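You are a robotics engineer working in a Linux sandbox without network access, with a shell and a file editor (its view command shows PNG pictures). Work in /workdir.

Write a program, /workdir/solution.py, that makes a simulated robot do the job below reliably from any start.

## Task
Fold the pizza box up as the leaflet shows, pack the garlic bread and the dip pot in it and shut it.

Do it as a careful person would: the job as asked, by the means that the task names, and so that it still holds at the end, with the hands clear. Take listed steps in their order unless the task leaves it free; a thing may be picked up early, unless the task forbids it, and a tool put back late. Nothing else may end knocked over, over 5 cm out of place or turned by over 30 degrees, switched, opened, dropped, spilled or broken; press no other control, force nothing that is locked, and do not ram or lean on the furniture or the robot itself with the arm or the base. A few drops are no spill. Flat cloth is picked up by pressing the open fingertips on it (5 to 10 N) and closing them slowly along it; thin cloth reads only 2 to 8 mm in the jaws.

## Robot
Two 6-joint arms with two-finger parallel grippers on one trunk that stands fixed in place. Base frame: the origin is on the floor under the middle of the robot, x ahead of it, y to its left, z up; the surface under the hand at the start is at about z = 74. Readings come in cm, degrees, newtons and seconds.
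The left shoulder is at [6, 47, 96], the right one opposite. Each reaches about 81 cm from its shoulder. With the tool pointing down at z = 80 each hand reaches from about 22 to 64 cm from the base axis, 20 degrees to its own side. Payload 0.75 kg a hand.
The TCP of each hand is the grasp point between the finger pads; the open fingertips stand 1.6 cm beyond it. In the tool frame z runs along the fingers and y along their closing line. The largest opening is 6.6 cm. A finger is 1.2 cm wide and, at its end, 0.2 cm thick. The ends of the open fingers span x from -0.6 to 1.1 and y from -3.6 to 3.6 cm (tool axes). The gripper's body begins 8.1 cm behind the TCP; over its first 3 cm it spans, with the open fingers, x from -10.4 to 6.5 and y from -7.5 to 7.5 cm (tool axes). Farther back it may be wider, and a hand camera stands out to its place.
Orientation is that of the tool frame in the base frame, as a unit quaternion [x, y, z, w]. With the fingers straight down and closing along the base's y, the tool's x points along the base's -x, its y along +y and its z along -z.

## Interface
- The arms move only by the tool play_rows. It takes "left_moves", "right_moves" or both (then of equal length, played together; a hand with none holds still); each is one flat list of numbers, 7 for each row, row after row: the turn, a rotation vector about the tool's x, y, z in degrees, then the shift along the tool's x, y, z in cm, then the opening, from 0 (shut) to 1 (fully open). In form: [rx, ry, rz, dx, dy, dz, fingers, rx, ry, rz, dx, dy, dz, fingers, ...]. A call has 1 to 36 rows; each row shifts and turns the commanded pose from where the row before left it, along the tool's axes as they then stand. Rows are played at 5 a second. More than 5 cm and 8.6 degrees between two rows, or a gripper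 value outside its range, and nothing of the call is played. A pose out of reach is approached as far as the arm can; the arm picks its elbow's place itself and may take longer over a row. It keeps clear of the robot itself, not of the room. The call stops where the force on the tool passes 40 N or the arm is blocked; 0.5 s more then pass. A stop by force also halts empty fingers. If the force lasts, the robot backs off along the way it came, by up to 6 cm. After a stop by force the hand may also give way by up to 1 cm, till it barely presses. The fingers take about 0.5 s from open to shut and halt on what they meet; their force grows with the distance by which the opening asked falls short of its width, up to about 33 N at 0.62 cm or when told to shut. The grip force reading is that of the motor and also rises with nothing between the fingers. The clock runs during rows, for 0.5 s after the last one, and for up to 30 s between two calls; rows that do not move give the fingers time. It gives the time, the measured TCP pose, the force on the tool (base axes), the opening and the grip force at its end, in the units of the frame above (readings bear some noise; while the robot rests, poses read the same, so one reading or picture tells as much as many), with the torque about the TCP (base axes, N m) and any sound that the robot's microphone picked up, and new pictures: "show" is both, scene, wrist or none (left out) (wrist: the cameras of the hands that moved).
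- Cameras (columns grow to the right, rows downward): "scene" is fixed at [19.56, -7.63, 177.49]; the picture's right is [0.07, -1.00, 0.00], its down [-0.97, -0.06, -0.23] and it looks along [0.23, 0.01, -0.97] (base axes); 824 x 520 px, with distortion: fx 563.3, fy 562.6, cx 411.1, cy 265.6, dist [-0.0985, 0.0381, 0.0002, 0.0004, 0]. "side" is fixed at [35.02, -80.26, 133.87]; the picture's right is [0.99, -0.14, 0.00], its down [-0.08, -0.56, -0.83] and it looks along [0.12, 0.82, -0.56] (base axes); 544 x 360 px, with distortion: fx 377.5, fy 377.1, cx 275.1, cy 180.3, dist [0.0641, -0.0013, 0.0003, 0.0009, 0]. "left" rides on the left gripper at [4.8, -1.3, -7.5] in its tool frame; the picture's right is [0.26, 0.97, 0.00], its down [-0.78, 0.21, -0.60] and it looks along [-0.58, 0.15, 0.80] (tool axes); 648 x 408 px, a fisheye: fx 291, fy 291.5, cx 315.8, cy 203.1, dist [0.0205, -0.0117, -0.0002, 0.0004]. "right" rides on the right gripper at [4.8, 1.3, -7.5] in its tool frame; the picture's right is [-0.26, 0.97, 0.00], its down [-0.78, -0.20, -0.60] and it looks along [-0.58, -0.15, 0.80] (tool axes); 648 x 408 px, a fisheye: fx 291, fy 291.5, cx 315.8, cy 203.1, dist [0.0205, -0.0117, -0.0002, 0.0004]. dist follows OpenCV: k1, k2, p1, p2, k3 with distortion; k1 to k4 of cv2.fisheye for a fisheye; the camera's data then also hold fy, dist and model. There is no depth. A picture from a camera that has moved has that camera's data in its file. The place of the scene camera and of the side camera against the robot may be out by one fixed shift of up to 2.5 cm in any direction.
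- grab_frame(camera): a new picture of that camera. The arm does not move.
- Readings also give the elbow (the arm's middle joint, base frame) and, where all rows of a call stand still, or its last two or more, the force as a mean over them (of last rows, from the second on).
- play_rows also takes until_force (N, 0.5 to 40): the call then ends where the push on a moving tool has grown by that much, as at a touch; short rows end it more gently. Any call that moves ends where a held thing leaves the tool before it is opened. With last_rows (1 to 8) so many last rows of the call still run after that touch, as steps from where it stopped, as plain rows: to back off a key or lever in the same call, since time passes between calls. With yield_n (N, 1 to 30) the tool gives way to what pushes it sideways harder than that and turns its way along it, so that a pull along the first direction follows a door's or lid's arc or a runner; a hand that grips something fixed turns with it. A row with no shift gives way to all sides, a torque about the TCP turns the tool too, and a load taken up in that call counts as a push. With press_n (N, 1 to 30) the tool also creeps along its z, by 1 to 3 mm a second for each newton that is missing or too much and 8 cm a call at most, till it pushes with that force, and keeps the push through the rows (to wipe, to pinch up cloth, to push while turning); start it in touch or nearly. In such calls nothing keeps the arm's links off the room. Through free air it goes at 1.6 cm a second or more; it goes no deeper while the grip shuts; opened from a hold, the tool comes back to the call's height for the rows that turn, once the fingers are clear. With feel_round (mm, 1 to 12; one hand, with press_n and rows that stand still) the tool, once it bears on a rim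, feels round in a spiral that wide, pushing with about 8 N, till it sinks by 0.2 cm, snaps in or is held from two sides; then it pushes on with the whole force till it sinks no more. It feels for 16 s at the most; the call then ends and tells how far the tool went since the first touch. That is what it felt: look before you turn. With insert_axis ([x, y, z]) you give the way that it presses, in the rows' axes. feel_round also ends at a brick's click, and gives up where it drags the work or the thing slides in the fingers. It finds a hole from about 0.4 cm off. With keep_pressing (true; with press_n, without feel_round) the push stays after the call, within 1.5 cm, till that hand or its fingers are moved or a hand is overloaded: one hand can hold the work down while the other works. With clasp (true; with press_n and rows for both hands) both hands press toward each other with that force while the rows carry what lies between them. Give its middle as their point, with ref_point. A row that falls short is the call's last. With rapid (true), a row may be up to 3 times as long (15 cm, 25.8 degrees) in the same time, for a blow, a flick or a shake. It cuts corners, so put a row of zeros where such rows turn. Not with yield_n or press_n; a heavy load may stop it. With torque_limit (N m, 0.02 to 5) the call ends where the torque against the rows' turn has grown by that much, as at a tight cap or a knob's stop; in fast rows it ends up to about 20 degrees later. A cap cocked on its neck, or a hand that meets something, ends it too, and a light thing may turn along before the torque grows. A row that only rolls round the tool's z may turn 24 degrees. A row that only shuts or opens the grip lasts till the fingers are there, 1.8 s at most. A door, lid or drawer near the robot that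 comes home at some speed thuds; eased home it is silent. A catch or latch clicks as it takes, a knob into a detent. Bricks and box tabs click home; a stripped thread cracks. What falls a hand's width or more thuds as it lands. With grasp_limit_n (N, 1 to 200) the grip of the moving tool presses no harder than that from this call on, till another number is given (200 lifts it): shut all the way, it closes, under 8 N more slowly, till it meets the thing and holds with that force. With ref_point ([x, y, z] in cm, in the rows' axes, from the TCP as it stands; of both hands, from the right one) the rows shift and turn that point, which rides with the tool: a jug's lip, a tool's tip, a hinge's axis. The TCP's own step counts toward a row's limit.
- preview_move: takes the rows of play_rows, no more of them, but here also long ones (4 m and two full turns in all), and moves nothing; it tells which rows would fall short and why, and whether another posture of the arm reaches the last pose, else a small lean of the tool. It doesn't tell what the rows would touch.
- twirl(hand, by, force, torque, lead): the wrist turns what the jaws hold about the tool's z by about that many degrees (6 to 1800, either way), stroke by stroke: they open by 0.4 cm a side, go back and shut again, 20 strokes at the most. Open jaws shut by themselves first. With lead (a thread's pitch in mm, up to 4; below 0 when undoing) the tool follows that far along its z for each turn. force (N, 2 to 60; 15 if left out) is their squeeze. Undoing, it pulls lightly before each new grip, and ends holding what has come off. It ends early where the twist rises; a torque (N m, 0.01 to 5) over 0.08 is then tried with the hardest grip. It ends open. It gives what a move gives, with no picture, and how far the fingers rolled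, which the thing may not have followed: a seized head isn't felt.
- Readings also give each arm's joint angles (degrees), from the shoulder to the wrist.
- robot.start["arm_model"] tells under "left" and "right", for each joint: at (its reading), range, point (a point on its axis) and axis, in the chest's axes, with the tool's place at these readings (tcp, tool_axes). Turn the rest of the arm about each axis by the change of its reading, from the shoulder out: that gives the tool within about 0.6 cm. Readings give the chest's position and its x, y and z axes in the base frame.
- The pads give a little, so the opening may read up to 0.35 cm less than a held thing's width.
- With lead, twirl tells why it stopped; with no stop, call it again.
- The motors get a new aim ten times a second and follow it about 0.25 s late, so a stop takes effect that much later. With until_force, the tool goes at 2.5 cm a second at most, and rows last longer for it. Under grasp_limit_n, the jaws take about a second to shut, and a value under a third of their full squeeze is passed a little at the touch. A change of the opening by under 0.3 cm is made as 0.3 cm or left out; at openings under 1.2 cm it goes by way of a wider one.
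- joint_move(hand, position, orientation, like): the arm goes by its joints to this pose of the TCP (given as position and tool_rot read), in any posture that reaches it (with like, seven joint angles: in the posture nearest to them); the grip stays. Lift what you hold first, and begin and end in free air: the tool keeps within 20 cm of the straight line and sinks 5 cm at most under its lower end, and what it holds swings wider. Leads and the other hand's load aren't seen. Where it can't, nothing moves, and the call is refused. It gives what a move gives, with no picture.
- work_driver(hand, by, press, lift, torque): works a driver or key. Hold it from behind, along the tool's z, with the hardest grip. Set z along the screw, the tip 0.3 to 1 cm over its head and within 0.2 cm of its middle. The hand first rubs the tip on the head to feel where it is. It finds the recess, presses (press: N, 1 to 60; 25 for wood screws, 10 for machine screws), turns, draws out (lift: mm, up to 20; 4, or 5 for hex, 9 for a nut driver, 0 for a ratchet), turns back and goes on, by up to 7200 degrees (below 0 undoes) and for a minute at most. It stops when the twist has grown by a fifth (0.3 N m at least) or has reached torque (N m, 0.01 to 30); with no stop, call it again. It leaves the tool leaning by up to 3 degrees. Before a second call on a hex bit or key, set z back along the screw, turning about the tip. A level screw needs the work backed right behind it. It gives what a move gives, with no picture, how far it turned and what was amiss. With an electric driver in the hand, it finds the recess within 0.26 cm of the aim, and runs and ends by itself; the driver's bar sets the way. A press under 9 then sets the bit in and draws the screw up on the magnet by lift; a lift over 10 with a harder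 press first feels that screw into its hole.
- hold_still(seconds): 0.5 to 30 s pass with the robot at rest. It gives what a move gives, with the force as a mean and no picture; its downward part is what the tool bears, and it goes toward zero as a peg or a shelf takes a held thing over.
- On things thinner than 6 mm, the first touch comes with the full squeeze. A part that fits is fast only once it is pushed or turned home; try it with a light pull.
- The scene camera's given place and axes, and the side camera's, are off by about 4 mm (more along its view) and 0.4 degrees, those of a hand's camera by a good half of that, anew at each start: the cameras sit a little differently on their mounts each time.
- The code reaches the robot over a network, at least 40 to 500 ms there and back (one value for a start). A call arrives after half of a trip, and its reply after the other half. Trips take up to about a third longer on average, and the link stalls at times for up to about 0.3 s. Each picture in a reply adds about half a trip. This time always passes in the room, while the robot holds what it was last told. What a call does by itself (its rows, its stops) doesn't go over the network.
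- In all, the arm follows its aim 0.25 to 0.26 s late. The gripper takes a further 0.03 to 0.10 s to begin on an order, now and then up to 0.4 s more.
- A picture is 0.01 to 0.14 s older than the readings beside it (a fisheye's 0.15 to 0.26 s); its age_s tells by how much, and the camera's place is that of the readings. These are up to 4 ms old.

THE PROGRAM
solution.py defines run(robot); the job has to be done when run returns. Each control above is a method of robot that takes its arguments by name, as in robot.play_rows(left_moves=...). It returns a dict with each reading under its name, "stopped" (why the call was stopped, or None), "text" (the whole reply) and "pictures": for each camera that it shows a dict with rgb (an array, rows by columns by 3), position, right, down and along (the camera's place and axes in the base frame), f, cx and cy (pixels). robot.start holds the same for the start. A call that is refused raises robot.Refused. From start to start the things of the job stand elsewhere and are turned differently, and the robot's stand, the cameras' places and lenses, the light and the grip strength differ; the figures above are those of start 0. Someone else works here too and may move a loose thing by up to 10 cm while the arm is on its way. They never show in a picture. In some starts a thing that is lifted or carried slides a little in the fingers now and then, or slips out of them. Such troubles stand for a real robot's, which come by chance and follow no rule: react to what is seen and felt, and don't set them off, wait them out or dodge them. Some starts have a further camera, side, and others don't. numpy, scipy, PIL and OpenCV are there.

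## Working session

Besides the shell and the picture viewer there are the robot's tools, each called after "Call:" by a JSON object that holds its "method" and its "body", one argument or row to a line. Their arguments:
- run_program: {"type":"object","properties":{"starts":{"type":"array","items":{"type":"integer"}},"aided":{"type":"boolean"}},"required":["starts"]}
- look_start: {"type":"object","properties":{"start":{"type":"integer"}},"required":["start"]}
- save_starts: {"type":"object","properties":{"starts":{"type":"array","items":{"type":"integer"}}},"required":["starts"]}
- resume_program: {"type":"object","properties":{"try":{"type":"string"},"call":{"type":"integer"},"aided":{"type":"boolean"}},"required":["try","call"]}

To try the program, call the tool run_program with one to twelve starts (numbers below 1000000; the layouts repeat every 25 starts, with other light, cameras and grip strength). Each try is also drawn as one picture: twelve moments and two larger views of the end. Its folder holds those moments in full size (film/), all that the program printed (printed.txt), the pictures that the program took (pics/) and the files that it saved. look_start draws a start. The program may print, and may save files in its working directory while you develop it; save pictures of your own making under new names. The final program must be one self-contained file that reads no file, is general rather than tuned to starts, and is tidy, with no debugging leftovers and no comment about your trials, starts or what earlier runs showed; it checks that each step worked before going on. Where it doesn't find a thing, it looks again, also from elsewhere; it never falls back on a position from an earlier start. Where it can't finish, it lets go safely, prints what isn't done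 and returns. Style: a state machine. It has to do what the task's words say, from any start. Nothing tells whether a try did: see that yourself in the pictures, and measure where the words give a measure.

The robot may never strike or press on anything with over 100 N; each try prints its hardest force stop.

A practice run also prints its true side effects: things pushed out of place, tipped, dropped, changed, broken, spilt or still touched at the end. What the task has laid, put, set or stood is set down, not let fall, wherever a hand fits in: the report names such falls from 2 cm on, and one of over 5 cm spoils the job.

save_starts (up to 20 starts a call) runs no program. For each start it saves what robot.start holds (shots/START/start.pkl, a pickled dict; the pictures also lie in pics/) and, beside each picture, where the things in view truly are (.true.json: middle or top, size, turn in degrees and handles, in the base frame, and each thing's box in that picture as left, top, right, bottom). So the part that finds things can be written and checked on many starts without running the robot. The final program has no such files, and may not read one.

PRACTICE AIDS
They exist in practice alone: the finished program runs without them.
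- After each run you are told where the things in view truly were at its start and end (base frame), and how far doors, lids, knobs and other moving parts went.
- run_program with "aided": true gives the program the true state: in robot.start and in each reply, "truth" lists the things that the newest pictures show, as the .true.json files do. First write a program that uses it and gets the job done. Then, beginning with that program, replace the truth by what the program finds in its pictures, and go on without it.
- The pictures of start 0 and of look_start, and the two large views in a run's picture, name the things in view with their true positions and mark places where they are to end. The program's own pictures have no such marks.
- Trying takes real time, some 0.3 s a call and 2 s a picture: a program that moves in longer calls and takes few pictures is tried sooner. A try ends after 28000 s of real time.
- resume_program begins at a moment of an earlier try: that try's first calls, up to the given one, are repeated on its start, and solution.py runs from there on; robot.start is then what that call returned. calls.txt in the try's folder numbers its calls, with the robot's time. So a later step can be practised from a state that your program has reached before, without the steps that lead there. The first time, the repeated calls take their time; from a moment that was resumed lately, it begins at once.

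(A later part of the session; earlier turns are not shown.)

```bash
cd /workdir; cat src/b_arm.py src/f_act.py
```

```text
# ---------------------------------------------------------------- arms

JOINTS = [0, 1, 3, 4, 5, 6]                                   # the entries of a joint reading that move
STIFFNESS = np.radians([165.0, 180.0, 380.0, 42.0, 110.0, 20.0])   # N m per degree
FRICTION = np.array([0.15, 0.43, 0.40, 0.20, 0.30, 0.24])     # lag of an unloaded joint
FRICTION_PER_LOAD = np.array([0.0, 0.09, 0.0, 0.0, 0.0, 0.0])
SAG_PER_LOAD = np.array([0.0, -0.18, -0.11, -1.0, -0.4, 0.0])


class Kinematics:
    def __init__(self, model, chest):
        self.zero = np.array(model["at"])[JOINTS]
        self.points = np.array(model["point"])[JOINTS] + chest
        self.axes = np.array([unit(model["axis"][j]) for j in JOINTS])
        self.limits = np.array(model["range"])[JOINTS]
        self.tcp = np.array(model["tcp"]) + chest
        self.tool = Rotation.from_matrix(np.array(model["tool_axes"]).T).as_matrix()
        self.upright = self.chain(np.zeros(6))

    def chain(self, q):
        """TCP, tool axes, and a point and the axis of each joint."""
        R, t, points, axes = np.eye(3), np.zeros(3), [], []
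        for axis, point, change in zip(self.axes, self.points, q - self.zero):
            points.append(R @ point + t)
            axes.append(R @ axis)
            S = turn(axis * change)
            t, R = t + R @ (point - S @ point), R @ S
        return R @ self.tcp + t, R @ self.tool, np.array(points), np.array(axes)

    def pose(self, q):
        return self.chain(q)[:2]

    def posture(self, p, R):
        """Joint angles for a TCP pose with the elbow up and the wrist bent down, and the arm's stretch."""
        tcp, _, points, axes = self.upright
        upper, lower = points[2] - points[1], points[4] - points[2]
        a, b = np.linalg.norm(upper), np.linalg.norm(lower)
        wrist = p - np.linalg.norm(tcp - points[4]) * R[:, 2] - points[1]
        stretch, crook = np.linalg.norm(wrist), np.arctan2(upper[0], upper[2])
        bend = np.arccos(np.clip((stretch ** 2 - a * a - b * b) / (2 * a * b), -1, 1))
        rise = np.arccos(wrist[2] / stretch) - np.arctan2(b * np.sin(bend), a + b * np.cos(bend))
        yaw, shoulder, elbow = np.degrees([np.arctan2(wrist[1], wrist[0]), rise - crook, bend + crook])
        S = (turn(Z * yaw) @ turn(Y * (shoulder + elbow))).T @ R
        hand = np.degrees([np.arctan2(S[1, 2], S[0, 2]), np.arccos(np.clip(S[2, 2], -1, 1)), np.arctan2(S[2, 1], -S[2, 0])])
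        return np.r_[yaw, shoulder, elbow, hand] * np.sign(axes.sum(1)), stretch

    def solve(self, p, R):
        """Exact joint angles for a TCP pose, or None."""
        q, _ = self.posture(p, R)
        for _ in range(12):
            at, S, points, axes = self.chain(q)
            error = np.r_[p - at, 20 * np.radians(turn_vector(R @ S.T))]
            if np.linalg.norm(error) < 0.003:
                inside = np.all((q > self.limits[:, 0] + 1) & (q < self.limits[:, 1] - 1))
                return q if inside else None
            J = np.c_[np.cross(axes, at - points), 20 * axes].T
            step = np.degrees(np.linalg.solve(J.T @ J + 0.05 * np.eye(6), J.T @ error))
            q = q + step * min(1.0, 15 / np.abs(step).max())
        return None

    def torques(self, q, force):
        """Joint torques of the arm's own weight, and those that give a force at the fingertips."""
        p, R, points, axes = self.chain(q)
        masses = (((points[1] + points[2]) / 2, 7.8, 2), ((points[2] + points[4]) / 2, 6.9, 3), (p - 11 * R[:, 2], 8.8, 6))
        weight = np.zeros(6)
        for place, newtons, carried in masses:
            weight[:carried] -= newtons * np.cross(axes, place - points)[:carried, 2] / 100
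        return weight, np.cross(axes, p + R @ TIP - points) @ force / 100


class Pose:
    """A goal of a hand: where the middle of the fingertips is, the tool axes, the opening and the push."""

    def __init__(self, tip, R, width, force=(0, 0, 0)):
        self.tip, self.R, self.width, self.force = np.asarray(tip, float), R, width, np.asarray(force, float)

    def but(self, by=(0, 0, 0), **changes):
        fields = dict(tip=self.tip + by, R=self.R, width=self.width, force=self.force)
        return Pose(**{**fields, **changes})

    def towards(self, other, t):
        R = self.R @ turn(t * turn_vector(self.R.T @ other.R))
        return Pose(self.tip + t * (other.tip - self.tip), R, self.width + t * (other.width - self.width),
                    self.force + t * (other.force - self.force))


class Arm:
    """One arm: takes true fingertip poses and makes up for joint offsets, sag and friction."""

    def __init__(self, name, start):
        self.name = name
        self.side = 1 if name == "left" else -1
        self.kin = Kinematics(start["arm_model"][name], np.array(start["chest position"]))
        self.shoulder = self.kin.upright[2][1]
        self.offset = np.zeros(6)        # true joint angles less their readings
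        self.trim = np.zeros((2, 6))     # learnt extra lag, running backwards and forwards
        self.way = np.ones(6)
        self.read(start)
        self.rest()
        self.command, self.adrift = self.reading, True

    def read(self, reply):
        self.joints = reply[self.name + "_joint angles"]
        self.q = np.array(self.joints)[JOINTS]
        self.width = reply[self.name + "_gripper_width"]
        self.reading = (np.array(reply[self.name + "_position"]),
                        Rotation.from_quat(reply[self.name + "_tool_rot"]).as_matrix())

    def rest(self):
        """Take the present place as the goal."""
        self.aim, self.sent, self.goal = self.q, self.q, self.now()

    def now(self):
        p, R = self.kin.pose(self.q + self.offset)
        return Pose(p + R @ TIP, R, self.width)

    def posture(self, pose):
        return self.kin.posture(pose.tip - pose.R @ TIP, pose.R)

    def joints_for(self, pose):
        q = self.kin.solve(pose.tip - pose.R @ TIP, pose.R)
        return None if q is None else q - self.offset

    def across(self, start, end):
        """Waypoints on a straight line, with the tool turning the way its joints allow."""
        first, last = self.posture(start)[0], self.posture(end)[0]
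        n = 1 + int(np.abs(last - first).max() / 30)
        return [start.towards(end, i / n).but(R=self.kin.pose(first + i / n * (last - first))[1]) for i in range(1, n)] + [end]

    def lag(self, q, way, force):
        """How far the command must lead the joints."""
        weight, push = self.kin.torques(q, force)
        friction = (FRICTION + FRICTION_PER_LOAD * np.abs(weight)) * way + (self.trim[1] - self.trim[0]) * way / 2
        return friction + SAG_PER_LOAD * weight + self.trim.mean(0) + push / STIFFNESS

    def strained(self, q, force):
        """Joint angles with the little that a push moves them on."""
        return q + 0.25 * self.kin.torques(q, force)[1] / STIFFNESS

    def path(self, waypoints, step, swing):
        poses, last = [], self.goal
        for goal in waypoints:
            size = max(np.linalg.norm(goal.tip - last.tip) / step, np.linalg.norm(turn_vector(last.R.T @ goal.R)) / swing)
            n = max(1, int(np.ceil(size - 1e-6)))
            poses += [last.towards(goal, (i + 1) / n) for i in range(n)]
            last = goal
        return poses

    def plan(self, poses):
        """For each pose: itself, its joint angles, the joints' directions and the angles to ask for."""
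        rows, q, way, turned_at = [], self.aim, self.way, self.strained(self.aim, self.goal.force)
        for pose in poses:
            before, q = q, self.joints_for(pose)
            if q is None or np.abs(q - before).max() > 60:
                raise Failed(f"the {self.name} hand does not reach {np.round(pose.tip, 1)}")
            at = self.strained(q, pose.force)
            way = np.where((at - turned_at) * way < -0.08, -way, way)
            turned_at = np.where((at - turned_at) * way > 0, at, turned_at)
            rows.append((pose, q, way, q + self.lag(q, way, pose.force)))
        return rows

    def learn(self, before):
        """After a move through free air: note how far each joint that moved has lagged."""
        moved = (self.q - before) * self.way > 0.25
        surprise = np.clip(self.sent - self.q - self.lag(self.aim, self.way, np.zeros(3)), -0.8, 0.8)
        gain = np.array([0.5, 0.8, 0.7, 0.4, 0.4, 0.4])
        for row, sign in enumerate((-1, 1)):
            self.trim[row] += moved * gain * surprise * np.where(self.way == sign, 1.0, 0.3)


class Rig:
    """Both arms and the cameras."""

    def __init__(self, robot):
        self.robot = robot
        self.arms = {name: Arm(name, robot.start) for name in HANDS}
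        self.cameras = list(robot.start["pictures"])
        self.heard = ""

    def take(self, reply):
        for arm in self.arms.values():
            arm.read(reply)
        self.heard += reply["text"]
        return reply

    def pin(self, arm):
        """Rows count from the commanded pose, which no reading tells. A move by the joints on the spot sets it."""
        p, R = arm.kin.pose(arm.q + arm.lag(arm.q, np.zeros(6), np.zeros(3)))
        try:
            reply = self.take(self.robot.joint_move(hand=arm.name, position=p.tolist(), like=list(arm.joints),
                                                    orientation=Rotation.from_matrix(R).as_quat().tolist()))
        except self.robot.Refused:
            return
        arm.command, arm.adrift = (arm.reading, True) if reply["stopped"] else ((p, R), False)

    def move(self, paths, step=3.5, swing=7.5, free=False, carrying=False, **options):
        """Play the waypoints of one or both arms together. False if the robot stopped on the way."""
        for arm in paths:
            if free and arm.adrift:
                self.pin(arm)
        plans = {arm: arm.plan(arm.path(way, step, swing)) for arm, way in paths.items()}
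        return self.play(plans, free, options, carrying)

    @staticmethod
    def rows(plans):
        """The plans as rows within the robot's limits; each with its step of the plan and the commanded pose."""
        rows, commands = [], {arm: arm.command for arm in plans}
        for i in range(max(len(plan) for plan in plans.values())):
            steps = {arm: plan[min(i, len(plan) - 1)] for arm, plan in plans.items()}
            ends = {arm: arm.kin.pose(step[3]) for arm, step in steps.items()}
            shifts = {arm: ends[arm][0] - commands[arm][0] for arm in plans}
            turns = {arm: turn_vector(commands[arm][1].T @ ends[arm][1]) for arm in plans}
            parts = 1 + int(max(max(np.linalg.norm(shifts[a]) / 4.9, np.linalg.norm(turns[a]) / 8.5) for a in plans))
            for _ in range(parts):
                row = {}
                for arm, step in steps.items():
                    p, R = commands[arm]
                    opening = min(1.0, max(0.0, step[0].width / OPENING))
                    commands[arm] = (p + shifts[arm] / parts, R @ turn(turns[arm] / parts))
                    row[arm] = ([*(turns[arm] / parts), *(R.T @ shifts[arm] / parts), opening], step, commands[arm])
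                rows.append(row)
        return rows

    def play(self, plans, free, options, carrying=False):
        """Card that slips in the jaws stops the robot too; unless something is carried, the move then goes on."""
        before, rows = {arm: arm.q for arm in plans}, self.rows(plans)
        while rows:
            chunk = rows[:36]
            moves = {arm.name + "_moves": [float(v) for row in chunk for v in row[arm][0]] for arm in chunk[0]}
            reply = self.take(self.robot.play_rows(**moves, **options))
            if "out of reach" in reply["text"]:
                self.relax()
                raise Failed("a pose is out of reach")
            stop = reply["stopped"] and re.search(r"row (\d+)", reply["stopped"])
            done = min(int(stop.group(1)), len(chunk)) if stop else len(chunk)
            for arm, (_, step, command) in chunk[done - 1].items():
                (arm.goal, arm.aim, arm.way, arm.sent), arm.command = step, command
            rows = rows[done:]
            if reply["stopped"]:
                if carrying or "left the tool" not in reply["stopped"]:
                    self.relax()
                    return False
                self.pin_both()
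                rows = self.rows({arm: [(arm.goal, arm.aim, arm.way, arm.sent)] + [row[arm][1] for row in rows if arm in row]
                                  for arm in self.arms.values()})
        if free:
            for arm in plans:
                if not arm.adrift:
                    arm.learn(before[arm])
        return True

    def pin_both(self):
        """A stop leaves both arms commanded to about where they are."""
        for arm in self.arms.values():
            arm.command, arm.adrift = arm.reading, True
        for arm in self.arms.values():
            self.pin(arm)

    def relax(self):
        """Give up the goals of both arms."""
        self.pin_both()
        for arm in self.arms.values():
            width = arm.goal.width
            arm.rest()
            arm.goal.width = width

    def settle(self, *arms, within=0.12):
        """In free air: correct what is left of the error."""
        for _ in range(3):
            plans = {}
            for arm in arms:
                if np.linalg.norm(arm.now().tip - arm.goal.tip) > within:
                    error = arm.aim - arm.q
                    way = np.where(np.abs(error) > 0.11, np.sign(error), arm.way)
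                    sent = np.where(way == arm.way, arm.sent + error * (error * way > 0.06), arm.aim + arm.lag(arm.aim, way, np.zeros(3)))
                    plans[arm] = [(arm.goal, arm.aim, way, sent)]
            if not plans:
                break
            self.play(plans, True, {})

    def press(self, arm, force):
        """Push from where the tool touches. Friction is only partly made up for: it counts toward the force stop."""
        way = 0.6 * np.sign(arm.kin.torques(arm.q, force)[1])
        goal = arm.now().but(force=force, width=arm.goal.width)
        rows = [(goal, arm.q, np.sign(way), arm.q + arm.lag(arm.q, way * k, force * k)) for k in (0.6, 1.0)]
        return self.play({arm: rows}, False, {})

    def picture(self, camera):
        picture = self.robot.grab_frame(camera=camera)["pictures"][camera]
        return View(camera, picture, self.arms.get(camera))


# ---------------------------------------------------------------- what the hands do

SHUT = 0.3                        # opening of the fingers when they serve as one peg
PEG_END = np.array([0.52, 0.37])  # half size of that peg's end along the tool's x and y
NO_PUSH = np.zeros(3)
FULL_GRIP = 200


def peg(R, towards):
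    """Poses of the shut fingers, given by the place of their lower corner on the side 'towards'."""
    corner = PEG_END @ np.abs(towards @ R[:, :2]) * towards - PEG_END @ np.abs(R[2, :2]) * Z
    return lambda point, force=NO_PUSH: Pose(point - corner, R, SHUT, force)


def pad(R, towards, width):
    """Poses of the open fingers, given by the place of the lower corner of the pad that faces 'towards'."""
    across = R[:, 1] * np.sign(R[:, 1] @ towards)
    middle = across * width / 2 + (PEG_END[0] * abs(R[2, 0]) + 0.2 * max(0.0, across[2])) * Z
    return lambda point, force=NO_PUSH: Pose(point + middle, R, width, force)


def polar(angle, first, second):
    """The direction at an angle from the first towards the second, and the one square to it."""
    return cos(angle) * first + sin(angle) * second, cos(angle) * second - sin(angle) * first


class Hands:
    """The moves that the steps are made of. The fore hand is on the side of the front wall, the aft hand on the lid's."""

    def __init__(self, rig, eyes):
        self.rig, self.eyes = rig, eyes

    @property
    def box(self):
        return self.eyes.box

    @property
    def aft(self):
        return self.rig.arms["left" if self.box.V[1] > 0 else "right"]

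    @property
    def fore(self):
        return self.other(self.aft)

    def other(self, arm):
        return self.rig.arms["right" if arm.side > 0 else "left"]

    def own(self, arm):
        """Along the box, towards the arm's own side."""
        return self.box.V if arm is self.aft else -self.box.V

    def station(self, x, y, angle):
        """A place of the box that is given for a lid on the left, mirrored if the lid lies on the right."""
        return np.array([x, y, angle] if self.aft.side > 0 else [x, -y, 180 - angle], float)

    def go(self, arm, *poses, **options):
        self.together({arm: list(poses)}, **options)

    def together(self, paths, **options):
        if not self.rig.move(paths, **options):
            raise Failed("the robot stopped")

    def strive(self, arm, *poses, **options):
        """A move that may end at the force stop; the other hand then takes up its hold again."""
        holder = self.other(arm)
        hold = holder.goal.force
        return self.rig.move({arm: list(poses)}, **options) or not self.bear(holder, hold)

    def bear(self, arm, force):
        if not self.rig.press(arm, force):
            raise Failed("the robot stopped")
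        return True

    def dwell(self, seconds):
        self.rig.take(self.rig.robot.hold_still(seconds=seconds))

    @staticmethod
    def over(arm, pose, height):
        """Waypoints to a pose: up, across and down."""
        start, end = (p.but(Z * max(0.0, TABLE + height - p.tip[2]), force=NO_PUSH) for p in (arm.goal, pose))
        return [start, *arm.across(start, end), pose]

    def travel(self, arm, pose, height=8):
        self.go(arm, *self.over(arm, pose, height), free=True)

    @staticmethod
    def aside(arm):
        """A pose out of the scene camera's way."""
        return Pose([22, arm.side * 64, TABLE + 24], DOWN, OPENING)

    def step_aside(self):
        self.together({arm: self.over(arm, self.aside(arm), 20) for arm in self.rig.arms.values()}, free=True)

    def stand_back(self, *arms):
        """Take the hands to where their cameras see the box from its ends."""
        paths = {}
        for arm in arms or self.rig.arms.values():
            height = self.box.height() + 4 if arm is self.aft else 11
            way = unit([-0.45, arm.side, 0])
            pose = Pose([31, arm.side * (30 if arm is self.aft else 24), TABLE + max(14, height)], leaning(32, way, way), OPENING)
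            *rise, last = self.over(arm, pose, max(10, height))
            paths[arm] = [p.but(width=arm.goal.width) for p in rise] + [last]
        self.together(paths, free=True, grasp_limit_n=FULL_GRIP)

    def stand(self, arm, point, R, force=16, height=8):
        """Hold card down on the table with the shut fingers."""
        pose = Pose(point + (CARD + 0.1) * Z, R, SHUT)
        self.travel(arm, pose.but(0.8 * Z), height)
        self.go(arm, pose, pose.but(force=-3 * Z), step=0.4)
        self.bear(arm, -force * Z)

    @staticmethod
    def relief(arm, point, most=25):
        """Slope of the fingers away from the shoulder that keeps the arm from stretching."""
        reach = (point - arm.shoulder) * [1, 1, 0]
        return unit(reach) * tan(np.clip((np.linalg.norm(reach) - 47) * 2.5, 0, most))

    def slide(self, place, force=5):
        """Push the flat blank along the table with the shut fingers of both hands."""
        start = self.box.place
        count = 2 + int((np.linalg.norm(place[:2] - start[:2]) + 0.4 * abs(place[2] - start[2])) / 1.5)
        boxes = [Box(start + t * (place - start)) for t in np.linspace(0, 1, count)]
        inward = np.clip(29 - self.box.at(0, 22)[0], 0, 6)
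        down, along = {}, {}
        for arm, spot in ((self.fore, (0, -4, CARD)), (self.aft, (inward, 22 - inward, CARD))):
            points = [box.at(*spot) for box in boxes]
            poses = [Pose(p, tool_axes(-Z + self.relief(arm, p), -X - 0.5 * unit(p - arm.shoulder)), SHUT) for p in points]
            push = force * (0.7 * unit(points[-1] - points[0] + 1e-6) - Z)
            down[arm] = self.over(arm, poses[0].but(0.8 * Z), 6)
            along[arm] = [poses[0], poses[0].but(force=-force * Z), *[p.but(force=push) for p in poses], poses[-1], poses[-1].but(4 * Z)]
        self.together(down, free=True)
        self.together(along, step=2)

    def meet(self, arm, finger, edge, out, height, overlap):
        """Run the fingertips along the table to a panel's edge. Returns how far from the expected place they stop."""
        def at(reach, level, force=NO_PUSH):
            return finger(edge + reach * out + level * Z, force)

        self.travel(arm, at(0.8, 0.6), height)
        self.strive(arm, at(0.8, 0), at(0.8, -0.1, -2.5 * Z), step=0.35)
        floor = np.clip((arm.now().tip - at(0.8, 0).tip)[2], -0.3, 0.2)
        self.strive(arm, at(0.6, floor, -3 * Z), at(0.3, floor, -3 * Z - out), at(0, floor, -3 * Z - 2 * out),
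                    at(-overlap / 2, floor, -3 * Z - (2 + 10 * overlap) * out), step=0.35)
        return np.clip((arm.now().tip - at(0, 0).tip) @ out, -0.2, 0.35) * out + floor * Z

    @staticmethod
    def rim(finger, hinge, out, length, angle, push, pull):
        """The fingertips at the rim of a panel that stands at the angle; they push towards the crease and pull round it."""
        along, round_ = polar(angle, out, Z)
        point = (hinge + (length - np.interp(angle, [45, 90, 130, 155], [0, 0.9, 0.8, 1.1])) * along
                 + np.interp(angle, [45, 100], [-0.1, 0.15]) * Z - np.interp(angle, [0, 90], [0, 0.15]) * round_
                 + np.interp(angle, [45, 75, 100], [0, 0.5, 0]) * out)
        return finger(point, pull * min(1, angle / 12) * round_ - push * np.interp(angle, [20, 45, 90], [1, 0.5, 0]) * along)

    def pry(self, arm, finger, hinge, out, length, push, pull, upto, height, brace=0):
        """Lift a panel off the table by the friction of the fingertips on its edge, and let it spring back.

        The other hand holds the card down, and braces it against the push where that arm would give way."""
        holder = self.other(arm)
        hold = holder.goal.force
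        hinge = hinge + self.meet(arm, finger, hinge + length * out, out, height, 0.3)
        if brace:
            self.bear(holder, hold + brace * out)
        pushes = [finger(hinge + length * out, share * (-2 * Z - push * out)) for share in (0.5, 1, 1)]
        lift = [self.rim(finger, hinge, out, length, a, push, pull * np.interp(a, [20, 36], [1, 0.6]))
                for a in [*np.linspace(0, upto, 7), upto]]
        clear = finger(hinge + (length + 1.5) * out + (length * sin(upto) + 0.3) * Z)
        if not self.strive(arm, *pushes, *lift, clear, step=1.5):
            self.go(arm, arm.goal.but(out), clear)
        if brace:
            self.bear(holder, hold)

    def sweep(self, arm, R, hinge, out, length, start, upto, push, last, height, heel=0):
        """Turn a panel that stands off the table up and over, and stay there till the crease has set.

        Towards the end the hand heels back by that angle, which spares it the joints' friction of reaching out."""
        finger = peg(R, -out)
        reach = length - np.interp(start, [30, 60], [0, 0.8])

        def at(angle, push, pull):
            heeled = turn(cross(Z, out) * np.interp(angle, [100, upto], [0, heel])) @ R
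            return self.rim(peg(heeled, -out), hinge, out, reach, angle, push, pull)

        if start < 15:
            self.meet(arm, finger, hinge + length * out, out, height, 0)
        else:
            self.travel(arm, finger(hinge + (length * max(0, cos(start)) + 1.5) * out + max(0.5, reach * sin(start) - 1.2) * Z), height)
        angles = np.linspace(max(3, start - 10), upto, int((upto - start) / 8) + 2)
        rows = [at(angles[0] - 2, push / 2, 0), *[at(a, push, np.interp(a, [upto - 14, upto], [4.5, last])) for a in angles]]
        if not self.strive(arm, *rows):
            upto = min(angles, key=lambda a: np.linalg.norm(at(a, 0, 0).tip - arm.goal.tip))
        self.dwell(6)
        back = [at(a, 0, 0) for a in np.linspace(upto - 10, 0.55 * upto, 5)]
        self.go(arm, *back, back[-1].but(2.5 * out + 0.5 * Z), step=1.2)

    def haul(self, arm, grip, place):
        """Take the box by a wall and slide it to a place; grip gives the hand's pose for a box."""
        start = self.box.place
        pose = grip(self.box)
        self.travel(arm, pose.but(width=4.5))
        self.go(arm, *[pose.but(width=w) for w in (3, 1.5, 0, 0)], grasp_limit_n=22)
        self.go(arm, *[grip(Box(start + t * (place - start))) for t in np.linspace(0, 1, 5)], step=2, swing=5, free=True)
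        self.eyes.expect(place)

    def side_grip(self, arm, sign, v):
        way = 1 if arm is self.aft else -1
        return lambda box: Pose(box.at(sign * 9.17, v, 2.8), leaning(25 + 3 * sign, way * box.V, -way * box.V), 0)

    @staticmethod
    def front_grip(box):
        return Pose(box.at(0, -9.3, 2), leaning(12, -box.V, -box.U), 0)

    def let_go(self, arm):
        pose = arm.goal.but(width=3.0, force=NO_PUSH)
        self.go(arm, pose, pose, pose.but(6 * Z), grasp_limit_n=FULL_GRIP)

    def fork(self, arm, at, start, upto, up, height, wait=6):
        """Take a panel loosely between the fingers, turn it about its crease, wait, and let it spring back.

        'at' gives the hand's pose for an angle of the panel and a share of the pull."""
        first = at(start, 0)
        self.travel(arm, first.but(5 * up, width=5), height)
        self.go(arm, first.but(width=5), first.but(width=2.5), first, first,
                *[at(a, 1) for a in np.linspace(start + 5, upto, int((upto - start) / 10))], step=1.3)
        self.dwell(wait)
        back = [at(a, 0).but(width=w) for a, w in zip(np.linspace(upto - 5, 0.54 * upto, 6), (1.3, 1.4, 1.6, 1.9, 2.2, 2.4))]
        self.go(arm, *back, step=2)
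        return back[-1]
```

```bash
cd /workdir; sed -n 1,290p src/g_job.py
```

```text
# ---------------------------------------------------------------- the job

SQUEEZE = {"garlic bread": 4.5, "dip pot": 8}
HELD = (3.8, 5.25)
CARRIER = {"garlic bread": "left", "dip pot": "right"}
EAR_IN = {"back": 80, "front": 76}
WING_IN = 87
PAD_TILT = 14
FRONT_CHAIN = ("front", "top", "inner")


class Job(Hands):
    """The state machine. A state is a method that does a step, checks it, and names the next state."""

    def look(self, **ranges):
        """Find the box anew; the creases named may stand anywhere within their ranges."""
        return self.eyes.look({name.replace("_", " "): span for name, span in ranges.items()})

    # -------- before folding

    def survey(self):
        self.step_aside()
        self.eyes.survey()
        self.step_aside()
        return "make_room"

    def make_room(self):
        """Lay the bread and the pot aside if the blank or the hands need their place."""
        for name, hand in CARRIER.items():
            arm = self.rig.arms[hand]
            x, y = (self.eyes.find(name).outline() * [1, arm.side, 0]).min(0)[:2]
            if not (y > 48 or (x > 49 and y > 36) if arm is self.fore else x > 50 and y > 42):
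                self.carry(name, np.array([57, arm.side * 49, TABLE]), -X, 4)
                self.travel(arm, self.aside(arm))
        return "position"

    def position(self):
        self.slide_to(self.station(39, -8, -18), 1.2)
        return "sides"

    def slide_to(self, goal, within):
        for attempt in range(7):
            off = goal - self.look().place
            if np.linalg.norm(off[:2]) < within and abs(off[2]) < 4:
                if attempt:
                    self.stand_back()
                return
            place = self.box.place + off * [1, 1, 1.25] / max(1, abs(off[2]) / 30)
            self.slide(place)
            self.eyes.expect((place + self.box.place) / 2, np.abs(place - self.box.place) / 2)
        raise Failed("the blank does not slide into reach")

    # -------- sides and ears

    def sides(self):
        for name in ("far", "near"):
            for attempt in range(7):
                if self.box.angles[name + " side"] > 80:
                    break
                if attempt == 6:
                    raise Failed(f"the {name} side does not come up")
                self.slide_to(self.station(39, -8, -18), 2)
                self.fold_side(name)
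        return "ears"

    def hold_for(self, sign, v):
        """Hold the card down beside a crease that runs along the box. Returns the hand that is to fold it, and its axes."""
        arm, away = (self.fore, 48) if sign > 0 else (self.aft, 40)
        holder, box = self.other(arm), self.box
        self.stand(holder, box.at(0, v), leaning(31, polar(away, self.own(holder), -sign * box.U)[0], -box.U), 17 if sign > 0 else 20)
        return arm, leaning(25, self.own(arm), -box.U)

    def fold_over(self, arm, R, sign, hinge, length, start, upto, height):
        out = sign * self.box.U
        if sign > 0:
            self.sweep(arm, turn(cross(Z, out) * 8) @ R, hinge, out, length, start, upto, 6, 10, height)
        else:
            self.sweep(arm, R, hinge, out, length, start, upto, 6, 10, height, heel=14)

    def fold_side(self, name):
        sign, side = SIDES[name], name + " side"
        v, height = 1.5 if sign > 0 else 3.0, 8
        arm, R = self.hold_for(sign, v)
        box = self.look()
        for push in (14, 13, 15, 12):
            if box.angles[side] < 6:
                out = sign * box.U
                self.pry(arm, peg(R, -out), box.at(sign * 9.17, v - sign * 0.7), out, 4.87, push, 8, 36, height,
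                         brace=push - 4 if sign < 0 else 0)
                box, height = self.eyes.look({side: (0, 30)}), 2
        if box.angles[side] >= 6:
            self.fold_over(arm, R, sign, box.at(sign * 9.17, v - sign * 6), 4.87, box.angles[side], 154, 8 if box.angles[side] > 15 else height)
        self.stand_back()
        self.eyes.look({side: (0, 110), name + " front ear": (-60, 5), name + " back ear": (-60, 5)})

    def ears(self):
        for name in SIDES:
            for end, first in (("back", 156), ("front", 150)):
                for upto in (first, first + 7, first + 12, None):
                    if self.box.angles[f"{name} {end} ear"] > EAR_IN[end]:
                        break
                    if not upto:
                        raise Failed(f"the {name} {end} ear does not stay in")
                    self.fold_ear(name, end, upto)
        return "ears" if self.ears_out() else "hook"

    def ears_out(self):
        """An ear that stands out blocks the wall that is to come up behind it."""
        return any(self.box.angles[f"{name} {end} ear"] <= EAR_IN[end] for name in SIDES for end in EAR_IN)

    def fold_ear(self, name, end, upto):
        sign, way, ear = SIDES[name], 1 if end == "back" else -1, f"{name} {end} ear"
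        arm = self.aft if way > 0 else self.fore
        holder = self.other(arm)
        place = (34, 2 - 2 * way, -10) if sign > 0 else (40, -3 - 3 * way, -10 if way > 0 else 0)
        crowded = self.box.angles[f"{name} {'front' if way > 0 else 'back'} ear"] > 30
        self.haul(holder, self.side_grip(holder, sign, -way * (5.2 if crowded else 5.8)), self.station(*place))
        box = self.eyes.look({name + " side": (80, 100)})

        def at(angle, pull):
            along, round_ = polar(angle, way * box.V, -sign * box.U)
            point = box.at(sign * 9.17, way * 9.32, 2.7) + 4.2 * along
            R = tool_axes(-Z + along * (along @ self.relief(arm, point)), sign * along)
            return Pose(point + 0.3 * pull * round_, R, 0.9, 1.5 * pull * round_)

        last = self.fork(arm, at, np.clip(box.angles[ear], -20, 80), upto, Z, 8)
        self.go(arm, last.but(5 * Z))
        self.let_go(holder)
        self.stand_back()
        self.eyes.look({ear: (-50, 110), name + " side": (70, 105)})

    # -------- the front wall

    def hook(self):
        """Crease the top of the front wall, so that one hand can roll it over the ears."""
        if self.box.angles["top"] > 50:
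            return "front_wall"
        self.haul(self.aft, self.side_grip(self.aft, 1, 2), self.station(35.5, 2.5, 0))
        self.let_go(self.aft)
        box = self.look()
        if box.angles["top"] < 20:
            self.stand(self.aft, box.at(0, 0), leaning(25, box.V, -box.U), 17)
            self.loosen(self.fore, "inner", -19.97, ("front",), 0.8, (8, 10, 6), 5, 40)
            self.bend_top()
        self.stand(self.aft, self.box.at(0, 2), leaning(27, self.box.V, -self.box.U), 17)
        box = self.look(front=(0, 20), top=(0, 60))
        R = leaning(25, 0.15 * box.U - box.V, -box.U)
        self.sweep(self.fore, R, box.at(0, -14.55), -box.V, 5.42, box.angles["front"] + box.angles["top"], 130, 4, 5, 2)
        if self.look(front=(0, 25), top=(0, 100)).angles["top"] < 50:
            raise Failed("the top of the front wall does not take its crease")
        return "front_wall"

    def loosen(self, arm, panel, v, creases, enough, pushes, pull, upto):
        """Pry up an end of the blank till its edge stays off the table."""
        box, way = self.look(), np.sign(v)
        for attempt in range(8):
            if box.on(panel, [0, v, -CARD / 2])[2] > TABLE + enough:
                return
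            out = way * box.V
            self.pry(arm, pad(leaning(PAD_TILT, out, -box.U), -out, 3.2), box.at(0, way * 9.65), out, abs(v) - 9.65,
                     pushes[attempt % len(pushes)], pull, upto, 8 if attempt == 0 else 2)
            box = self.eyes.look({crease: (0, 22) for crease in creases})
        raise Failed("an end of the blank does not come off the table")

    def bend_top(self):
        box = self.box
        R = leaning(35, 0.15 * box.U - box.V, -box.U)
        _, v, height = box.local(box.on("inner", [0, -19.97, 0]))
        self.travel(self.fore, pad(R, box.V, 2.6)(box.at(0, v - 1.2, 0.5)), 2)
        self.go(self.fore, pad(R, box.V, 2.6)(box.at(0, v + 0.6 * (min(height, 2) - 0.5), 0.25)), step=0.5)
        self.rig.settle(self.fore)
        self.stand(self.aft, box.at(0, -12.4), leaning(35, box.V, -box.U), 17)
        box = self.look(front=(0, 5), top=(0, 15))

        def at(angle, pull=0):
            along, round_ = polar(angle, -box.V, Z)
            finger = pad(R, box.V, np.interp(angle, [10, 55], [2.6, 1.6]))
            return finger(box.at(0, -14.55) + 4.8 * along, pull * (round_ - 0.6 * along))

        self.go(self.fore, *[at(a, 7) for a in range(6, 36, 5)], *[at(a, 5) for a in range(40, 71, 6)])
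        self.dwell(3)
        self.go(self.fore, at(55), at(40), at(30).but(-1.5 * box.V), step=1.2)

    def front_wall(self):
        self.stand(self.aft, self.box.at(0, 5.5), leaning(27, self.box.V, -self.box.U))
        if self.look().angles["front"] < 35:
            self.raise_front()
            if self.look(front=(0, 70)).angles["front"] < 35:
                raise Failed("the front wall does not come up")
        self.roll_over()
        clicked = self.work_tabs_home()
        self.let_go(self.fore)
        self.stand_back()
        angles = self.look(front=(35, 95), top=(60, 105), inner=(0, 105)).angles
        if angles["front"] < 80 or not (clicked or angles["top"] + angles["inner"] > 170):
            raise Failed("the tabs of the inner wall are not in their slots")
        return "back_wall"

    def raise_front(self):
        box = self.box
        finger = peg(leaning(38, 0.15 * box.U - box.V, -box.U), box.V)

        def at(angle, pull=0, off=0):
            along, round_ = polar(angle, -box.V, Z)
            point = (box.at(0, -9.65 - off, 0.15) + np.interp(angle, [20, 50], [5.0, 4.0]) * along
                     - np.interp(angle, [20, 50, 90], [0.3, 0.6, 0.15]) * round_)
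            return finger(point, pull * (round_ - np.interp(angle, [20, 60], [1.2, 0]) * along))

        self.travel(self.fore, at(6, 0, 3.2).but(0.3 * Z), 7)
        self.go(self.fore, at(6, 0, 1), at(6), at(6, 2), *[at(a, 5) for a in range(10, 46, 5)], step=0.6)
        self.go(self.fore, *[at(a, 5) for a in range(48, 89, 5)])
        self.dwell(5)
        self.go(self.fore, *[at(a) for a in (80, 70, 60, 50)], at(45, 0, 1.5), step=1.2)

    def straddle(self, v, height, lean, width, force=NO_PUSH):
        """The fore hand astride the front wall, given by the tip of its outer finger."""
        box = self.box
        R = tool_axes(-Z + tan(lean) * box.V + np.interp(lean, [10, 30], [0.12, -0.1]) * box.U, -box.U)
        return pad(R, box.V, width)(box.at(0, v, height), force)

    def roll_over(self):
        """The outer finger holds the wall upright while the inner one turns the inner wall down."""
        box, arm = self.box, self.fore
        front, top, inner = (box.angles[name] for name in FRONT_CHAIN)

        def contact(front, top, inner, radius):
            return box.local(box.but(front=front, top=top, inner=inner).on("inner", [0, -15.24 - radius, -CARD / 2]))[1:]

        def span(point, outer_height, force):
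            dv, dh = point - [-9.8, min(outer_height, point[1])]
            return self.straddle(-9.8, point[1] - dh, np.degrees(np.arctan2(dh, dv)), np.hypot(dv, dh), force)

        lean, top = 44, min(top + 4, 90)
        width = (contact(90, top, inner, 2.4)[0] + 9.8) / cos(lean)
        rising = [self.straddle(*(contact(a, top, inner, 2.4) - width * np.array([cos(lean), sin(lean)])), lean, width, push * box.V)
                  for a, push in zip(np.linspace(front, 90, 7), (0, 2, 3, 4, 4, 4, 4))]
        self.travel(arm, rising[0].but(0.6 * Z - 1.5 * box.V), 8)
        self.rig.settle(arm)
        self.go(arm, *rising, step=1)
        held = box.local(rising[-1].tip)[2] - width / 2 * sin(lean)
        self.go(arm, *[span(contact(90, top + t * (92 - top), inner, 2.4 + 1.3 * t), held + t * (3.4 - held), 3 * box.V - 4 * t * Z)
                       for t in np.linspace(0.2, 1, 5)], step=0.5, swing=3)
        for angles in ((10, 20, 30), (40, 50, 60)):
            self.go(arm, *[span(contact(90, 92, max(a, inner), 3.7), 3.4, 3 * cos(a) * box.V - 6 * cos(a) * Z) for a in angles], step=0.4, swing=3)
        self.go(arm, self.straddle(-9.9, 0.6, 0, 3.1), step=0.3)

    def work_tabs_home(self):
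        """Squeeze the double wall and rock it: the tabs creep over the floor till they click into their slots."""
        arm, self.rig.heard = self.fore, ""
        squeeze = arm.goal.but(width=0, force=NO_PUSH)
        self.go(arm, squeeze, squeeze, squeeze)
        for lean in (4, 12, 4, -4) * 8:
            if "click" in self.rig.heard:
                break
            pose = self.straddle(-9.8, 0.6, lean, arm.width, -6 * self.box.V).but(width=0)
            self.go(arm, pose, pose)
        pose = self.straddle(-9.8, 0.6, 0, arm.width).but(width=0)
        self.go(arm, pose, pose)
        return "click" in self.rig.heard

    # -------- the lid

    def back_wall(self):
        """Raise the back wall and the lid. That is done again after the wings, which are creased on the table."""
        box = self.box
        again = min(box.angles[name + " wing"] for name in SIDES) > WING_IN
        self.stand(self.fore, box.at(0, 2), leaning(25, -box.V, -box.U), 14)
        self.loosen(self.aft, "flap", 37.02, ("back", "lid"), 1.0, (9, 7, 11), 1.5, 32)
        box = self.box
        finger = pad(leaning(35, box.V, -box.U), -box.V, 2.0)

        def at(back, lid):
            raised = box.but(back=back, lid=lid)
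            if back + lid > 55:
                return finger(raised.on("flap", [0, 35, -CARD / 2]))
            point = raised.on("flap", [0, 37.02, -CARD / 2]) - 2 * polar(55, box.V, Z)[0]
            return finger(point + max(0.0, TABLE + 0.3 - point[2]) * polar(55, box.V, Z)[0])

        back, lid = box.angles["back"], box.angles["lid"]
        self.travel(self.aft, at(back, lid).but(2.5 * box.V), 2)
        self.go(self.aft, at(back, lid), *[at(a, min(11, lid + a - back)) for a in np.linspace(back + 3, 77 if again else 92, 14)])
        self.dwell(5)
        down = [at(a, 0) for a in (np.linspace(70, 28, 5) if again else np.linspace(85, 40, 5))]
        self.go(self.aft, *down, down[-1].but(3 * box.V + 3 * Z))
        angles = self.look(back=(0, 70), lid=(0, 35)).angles
        if angles["back"] < 5 or angles["back"] + angles["lid"] < 16:
            raise Failed("the back wall does not come up")
        self.haul(self.fore, self.front_grip, self.station(38.5, -1, 3))
        self.let_go(self.fore)
        return "flap" if again else "wings"
```

```bash
cd /workdir; sed -n 290,540p src/g_job.py
```

```text
        return "flap" if again else "wings"

    def see_lid(self, **ranges):
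        angles = self.box.angles
        return self.look(back=(angles["back"] - 20, angles["back"] + 12), lid=(angles["lid"] - 10, angles["lid"] + 10), **ranges)

    def wings(self):
        """Start the wings' creases while the lid is up."""
        box = self.see_lid()
        self.stand(self.fore, box.at(0, 4), leaning(25, -box.V, -box.U), 14)
        for name in ("far", "near"):
            for attempt in range(4):
                if self.see_lid(**({name + "_wing": (0, 90)} if attempt else {})).angles[name + " wing"] > 20:
                    break
                if attempt == 3:
                    raise Failed(f"the {name} wing does not take its crease")
                self.fork_wing(name)
                self.stand_back(self.aft)
        self.stand(self.aft, self.box.at(0, 23), tool_axes(-Z, self.box.V), 8, self.box.height() + 4)
        self.dwell(4)
        self.stand_back()
        self.look(back=(0, 25), lid=(-10, 10))
        return "crease_wings"

    def crease_wings(self):
        """Turn the wings right over on the table, so that they spring back to a little over square."""
        for name in ("far", "near"):
            sign, wing = SIDES[name], name + " wing"
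            for upto in (162, 168, 174, None):
                if self.box.angles[wing] > WING_IN + 3 * bool(upto):
                    break
                if not upto:
                    raise Failed(f"the {wing} does not stay in")
                self.haul(self.fore, self.front_grip, self.station(35.5, -29, -12))
                self.let_go(self.fore)
                arm, R = self.hold_for(sign, 27 if sign > 0 else 22.5)
                box = self.look(back=(-3, 15), lid=(-10, 10))
                self.fold_over(arm, R, sign, box.at(sign * 8.7, 21.5 if sign > 0 else 28), 4.14, box.angles[wing], upto, 8)
                self.stand_back()
                self.eyes.look({wing: (20, 125), "back": (-3, 15), "lid": (-10, 10)})
        self.haul(self.fore, self.front_grip, self.station(35.5, 2.5, 0))
        self.let_go(self.fore)
        return "back_wall"

    def fork_wing(self, name):
        box, sign = self.box, SIDES[name]
        across, up, normal = box.frame("lid")[0].T

        def at(angle, pull):
            along, round_ = polar(angle, sign * across, normal)
            slope = np.interp(along @ box.U, [-1, -0.7, 0, 1], [0, 0.22, 0.7, 0.12])
            point = box.on("lid", [sign * 8.7, 28.8, 0]) + (3.2 - 1.5 * slope) * along
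            return Pose(point + 0.25 * pull * round_, tool_axes(-up - slope * along, along), 0.6, pull * round_)

        last = self.fork(self.aft, at, box.angles[name + " wing"], 105, up, box.height() + 4, 2)
        self.go(self.aft, last.but(5 * up))

    def flap(self):
        """The flap is left springy: its push on the inner wall keeps the lid shut."""
        for _ in range(4):
            self.stand_back()
            box = self.see_lid(flap=(-10, 85))
            if box.angles["flap"] > 48:
                return "pack"
            _, up, normal = box.frame("lid")[0].T

            def at(angle, _):
                along = polar(angle, up, normal)[0]
                return Pose(box.on("lid", [0, 32.87, 0]) + 1.2 * along, tool_axes(-along, -box.U), 0.6)

            last = self.fork(self.aft, at, box.angles["flap"], 116, up, box.height() + 4, 4)
            self.go(self.aft, last.but(-5 * last.R[:, 2]))
        raise Failed("the flap does not take its crease")

    # -------- the bread and the pot

    def grasp_for(self, arm, thing, place, way):
        """Tool axes for taking a thing and for setting it down lengthwise along 'way', leaning that way."""
        def strain(point, R):
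            q, stretch = arm.posture(Pose(point, R, 0))
            return (max(0, stretch - 52) ** 2 + max(0, 22 - stretch) ** 2 + max(0, 28 - q[4]) + max(0, q[4] - 100)
                    + max(0, abs(q[5]) - 150))

        best = (np.inf,)
        for end in thing.ends():
            for lean, tip in itertools.product((0, 10, 20, 30), (0, -6, 6, -12, 12)):
                R = turn(end * tip) @ leaning(lean, end, end)
                S = turn(Z * np.degrees(np.arctan2(cross(end, way)[2], end @ way))) @ R
                cost = strain(thing.centre, R) + strain(place, S) + 0.05 * lean + 0.05 * tip ** 2 + abs(arm.posture(Pose(thing.centre, R, 0))[0][5]) / 200
                best = min(best, (cost, R, S), key=lambda choice: choice[0])
        return best[1:]

    def carry(self, name, place, way, height, detour=()):
        """Take a thing, carry it at the height by way of some points, and set it down."""
        arm = self.rig.arms[CARRIER[name]]
        thing = self.eyes.find(name)
        for _ in range(4):
            R, S = self.grasp_for(arm, thing, place, way)
            grasp = Pose(thing.centre + (0.35 + 0.52 * abs(R[2, 0]) + 3.3 * abs(R[2, 1])) * Z, R, OPENING)
            self.travel(arm, grasp.but(5 * Z), self.box.height() + 5)
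            self.rig.settle(arm)
            thing, before = self.eyes.find(name, arm), thing
            if thing.distance(before) < 0.3:
                break
        else:
            raise Failed(f"the {name} does not stay in its place")
        self.go(arm, grasp.but(2 * Z), grasp, step=1)
        for _ in range(7):
            before = arm.width
            self.go(arm, *[grasp.but(width=0)] * 4, grasp_limit_n=SQUEEZE[name])
            if before - arm.width < 0.12:
                if arm.width < HELD[1]:
                    break
                grasp = grasp.but(0.2 * Z)    # fingers that rub on the table do not close
        if not HELD[0] < arm.width < HELD[1]:
            raise Failed(f"the {name} is not in the fingers")
        down = Pose(place + (grasp.tip[2] - TABLE) * Z, S, 0)
        up, *_, above, low = self.over(arm, down.but(1.5 * Z), height)
        stops = [up, *[above.but(tip=point + height * Z) for point in detour], above]
        self.go(arm, up, *[pose for a, b in zip(stops, stops[1:]) for pose in arm.across(a, b)], low, free=True, carrying=True)
        self.go(arm, down, down.but(-0.1 * Z), step=0.5, carrying=True)
        free = down.but(width=min(OPENING, arm.width + 1.2))
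        self.go(arm, free, free, free, free.but(8 * Z), grasp_limit_n=FULL_GRIP)

    def pack(self):
        for name in ("dip pot", "garlic bread"):
            arm = self.rig.arms[CARRIER[name]]
            box = self.see_lid()
            if not self.packed(name):
                spot = box.at(3.3, 0, CARD) + 3.5 * self.own(arm) if name == "dip pot" else box.at(-2.8, 0.3, CARD)
                self.carry(name, spot, self.own(arm), 7, (box.at(18, 24), box.at(15, 13)) if arm is self.aft else ())
                self.stand_back()
                if not self.packed(name):
                    raise Failed(f"the {name} does not lie in the box")
        return "shut"

    def packed(self, name):
        u, v, _ = np.abs(self.box.local(self.eyes.find(name).outline())).max(0)
        return u < 7.8 and v < 8.5

    # -------- shutting

    def shut(self):
        if not self.is_shut():
            self.lower_lid()
            for attempt in range(4):
                if self.tuck():
                    break
            self.stand_back()
            self.dwell(3)
            self.look(back=(20, 95), lid=(20, 100), flap=(20, 100))
            if not self.is_shut():
                raise Failed("the lid does not stay shut")
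        return "done"

    def is_shut(self):
        angles = self.box.angles
        return angles["back"] > 80 and angles["back"] + angles["lid"] > 173

    def on_lid(self, back, lid, radius, lean, width=SHUT, force=0):
        """The aft hand's upper finger on the outside of the lid, at a radius from the lid's crease."""
        box, R = self.box, leaning(lean, self.box.V, -self.box.U)
        point = box.but(back=back, lid=lid).on("lid", [0, 14.55 + radius, -0.27])
        return Pose(point - R[:, 1] * np.sign(R[2, 1]) * (width / 2 + 0.1), R, width, -force * Z)

    def astride(self, lid, force=0):
        """The aft hand with one finger on the lid and the other behind the back wall."""
        return self.on_lid(90, lid, 5.2, np.interp(lid, [55, 68, 80], [40, 37, 33]), OPENING, force)

    def lower_lid(self):
        """Bring the lid over till it is ajar; the fore hand keeps the box from sliding away."""
        box, fore, aft = self.see_lid(), self.fore, self.aft
        stop = peg(leaning(50, -box.V, -box.U), box.V)
        self.travel(fore, stop(box.at(0, -10.6, 3.3)), 9)
        self.go(fore, stop(box.at(0, -9.9, 3.3)), step=0.4)
        back, lid = box.angles["back"], box.angles["lid"]
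        under = self.on_lid(back, lid, 16.5, 50).but(-1.6 * Z)
        self.travel(aft, under.but(5 * box.V + Z), box.height() + 4)
        self.go(aft, under)
        steps = ((back + 10, lid, 16, 50), (55, 5, 16, 48), (75, 14, 14, 45), (85, 25, 9, 45), (90, 40, 5.5, 42, 4))
        self.go(aft, *[self.on_lid(*step) for step in steps], self.astride(55), self.astride(68), step=1.2)

    def tuck(self):
        """The fore hand bends the flap in, leads it down behind the front wall and presses the lid home."""
        fore, aft = self.fore, self.aft
        R = leaning(38, -self.box.V, -self.box.U)
        clear = Pose(self.box.at(0, -15, 8), R, SHUT)
        self.go(fore, *fore.across(fore.goal, fore.goal.but(-2.5 * self.box.V)), clear, free=True)
        self.go(aft, self.astride(70), step=0.5)
        box = self.look(back=(80, 95), lid=(55, 85), flap=(30, 85))
        back, lid, flap = (box.angles[name] for name in ("back", "lid", "flap"))

        def at(back, lid, flap, push=0, off=0):
            R_flap, _ = box.but(back=back, lid=lid, flap=flap).frame("flap")
            point = box.but(back=back, lid=lid, flap=flap).on("flap", [0, 32.87 + 2.8, -CARD / 2 - 0.3 - off])
            return Pose(point, R, SHUT, push * R_flap[:, 2])

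        self.go(fore, at(back, lid, flap, 0, 1.2), free=True)
        self.rig.settle(fore)
        self.go(fore, *[at(back, lid, a, np.interp(a, [flap, 107], [0, 8])) for a in np.linspace(flap, 107, 8)], step=0.5)
        lids = np.linspace(lid, 170 - back, 6)[1:]
        self.together({fore: [at(back, a, 102, 8) for a in lids], aft: [self.astride(a, 5) for a in lids]}, step=5)
        self.go(aft, self.astride(82, 9))
        clear = fore.goal.but(-2.5 * box.V + Z, force=NO_PUSH)
        self.go(fore, clear, step=0.6)
        if self.look(back=(78, 95), lid=(70, 97), flap=(20, 105)).angles["flap"] < 72:
            return False

        def press(height, force=0):
            return Pose(box.at(0, -6.5, height), leaning(25, -box.V, -box.U), SHUT, -force * Z)

        self.go(fore, clear.but(5 * Z), press(11))
        heights = np.linspace(8.5, 5.3, 6)
        self.together({fore: [press(h, 4) for h in heights], aft: [self.astride(a, 6) for a in np.linspace(82, 90, 6)]}, step=5)
        self.go(fore, press(5.2, 7))
        home = box.local(fore.now().tip)[2] < 6.0
        if home:
            self.dwell(6)
            self.go(aft, self.astride(90).but(Z), self.astride(90).but(3 * Z + box.V), step=0.5)
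        self.go(fore, press(5.8), press(9), step=0.6)
        return home

    # -------- running the states

    def recover(self):
        """Let go, lift the hands clear and look at everything anew."""
        self.rig.relax()
        arms = self.rig.arms.values()
        self.together({arm: [arm.goal.but(width=OPENING if arm.width > 3 else arm.width + 2.5)] * 3 for arm in arms if arm.goal.width < SHUT}
                      or {arm: [arm.goal] for arm in arms}, grasp_limit_n=FULL_GRIP)
        self.together({arm: [arm.goal.but(-6 * arm.goal.R[:, 2])] for arm in arms})
        self.stand_back()
        self.eyes.look(None)

    def run(self, state="survey"):
        setbacks = collections.Counter()
        while state != "done":
            try:
                state = getattr(self, state)()
            except Failed as trouble:
                setbacks[state] += 1
                print(f"{state}: {trouble}")
                self.recover()
                if setbacks[state] > 2:
                    return
```

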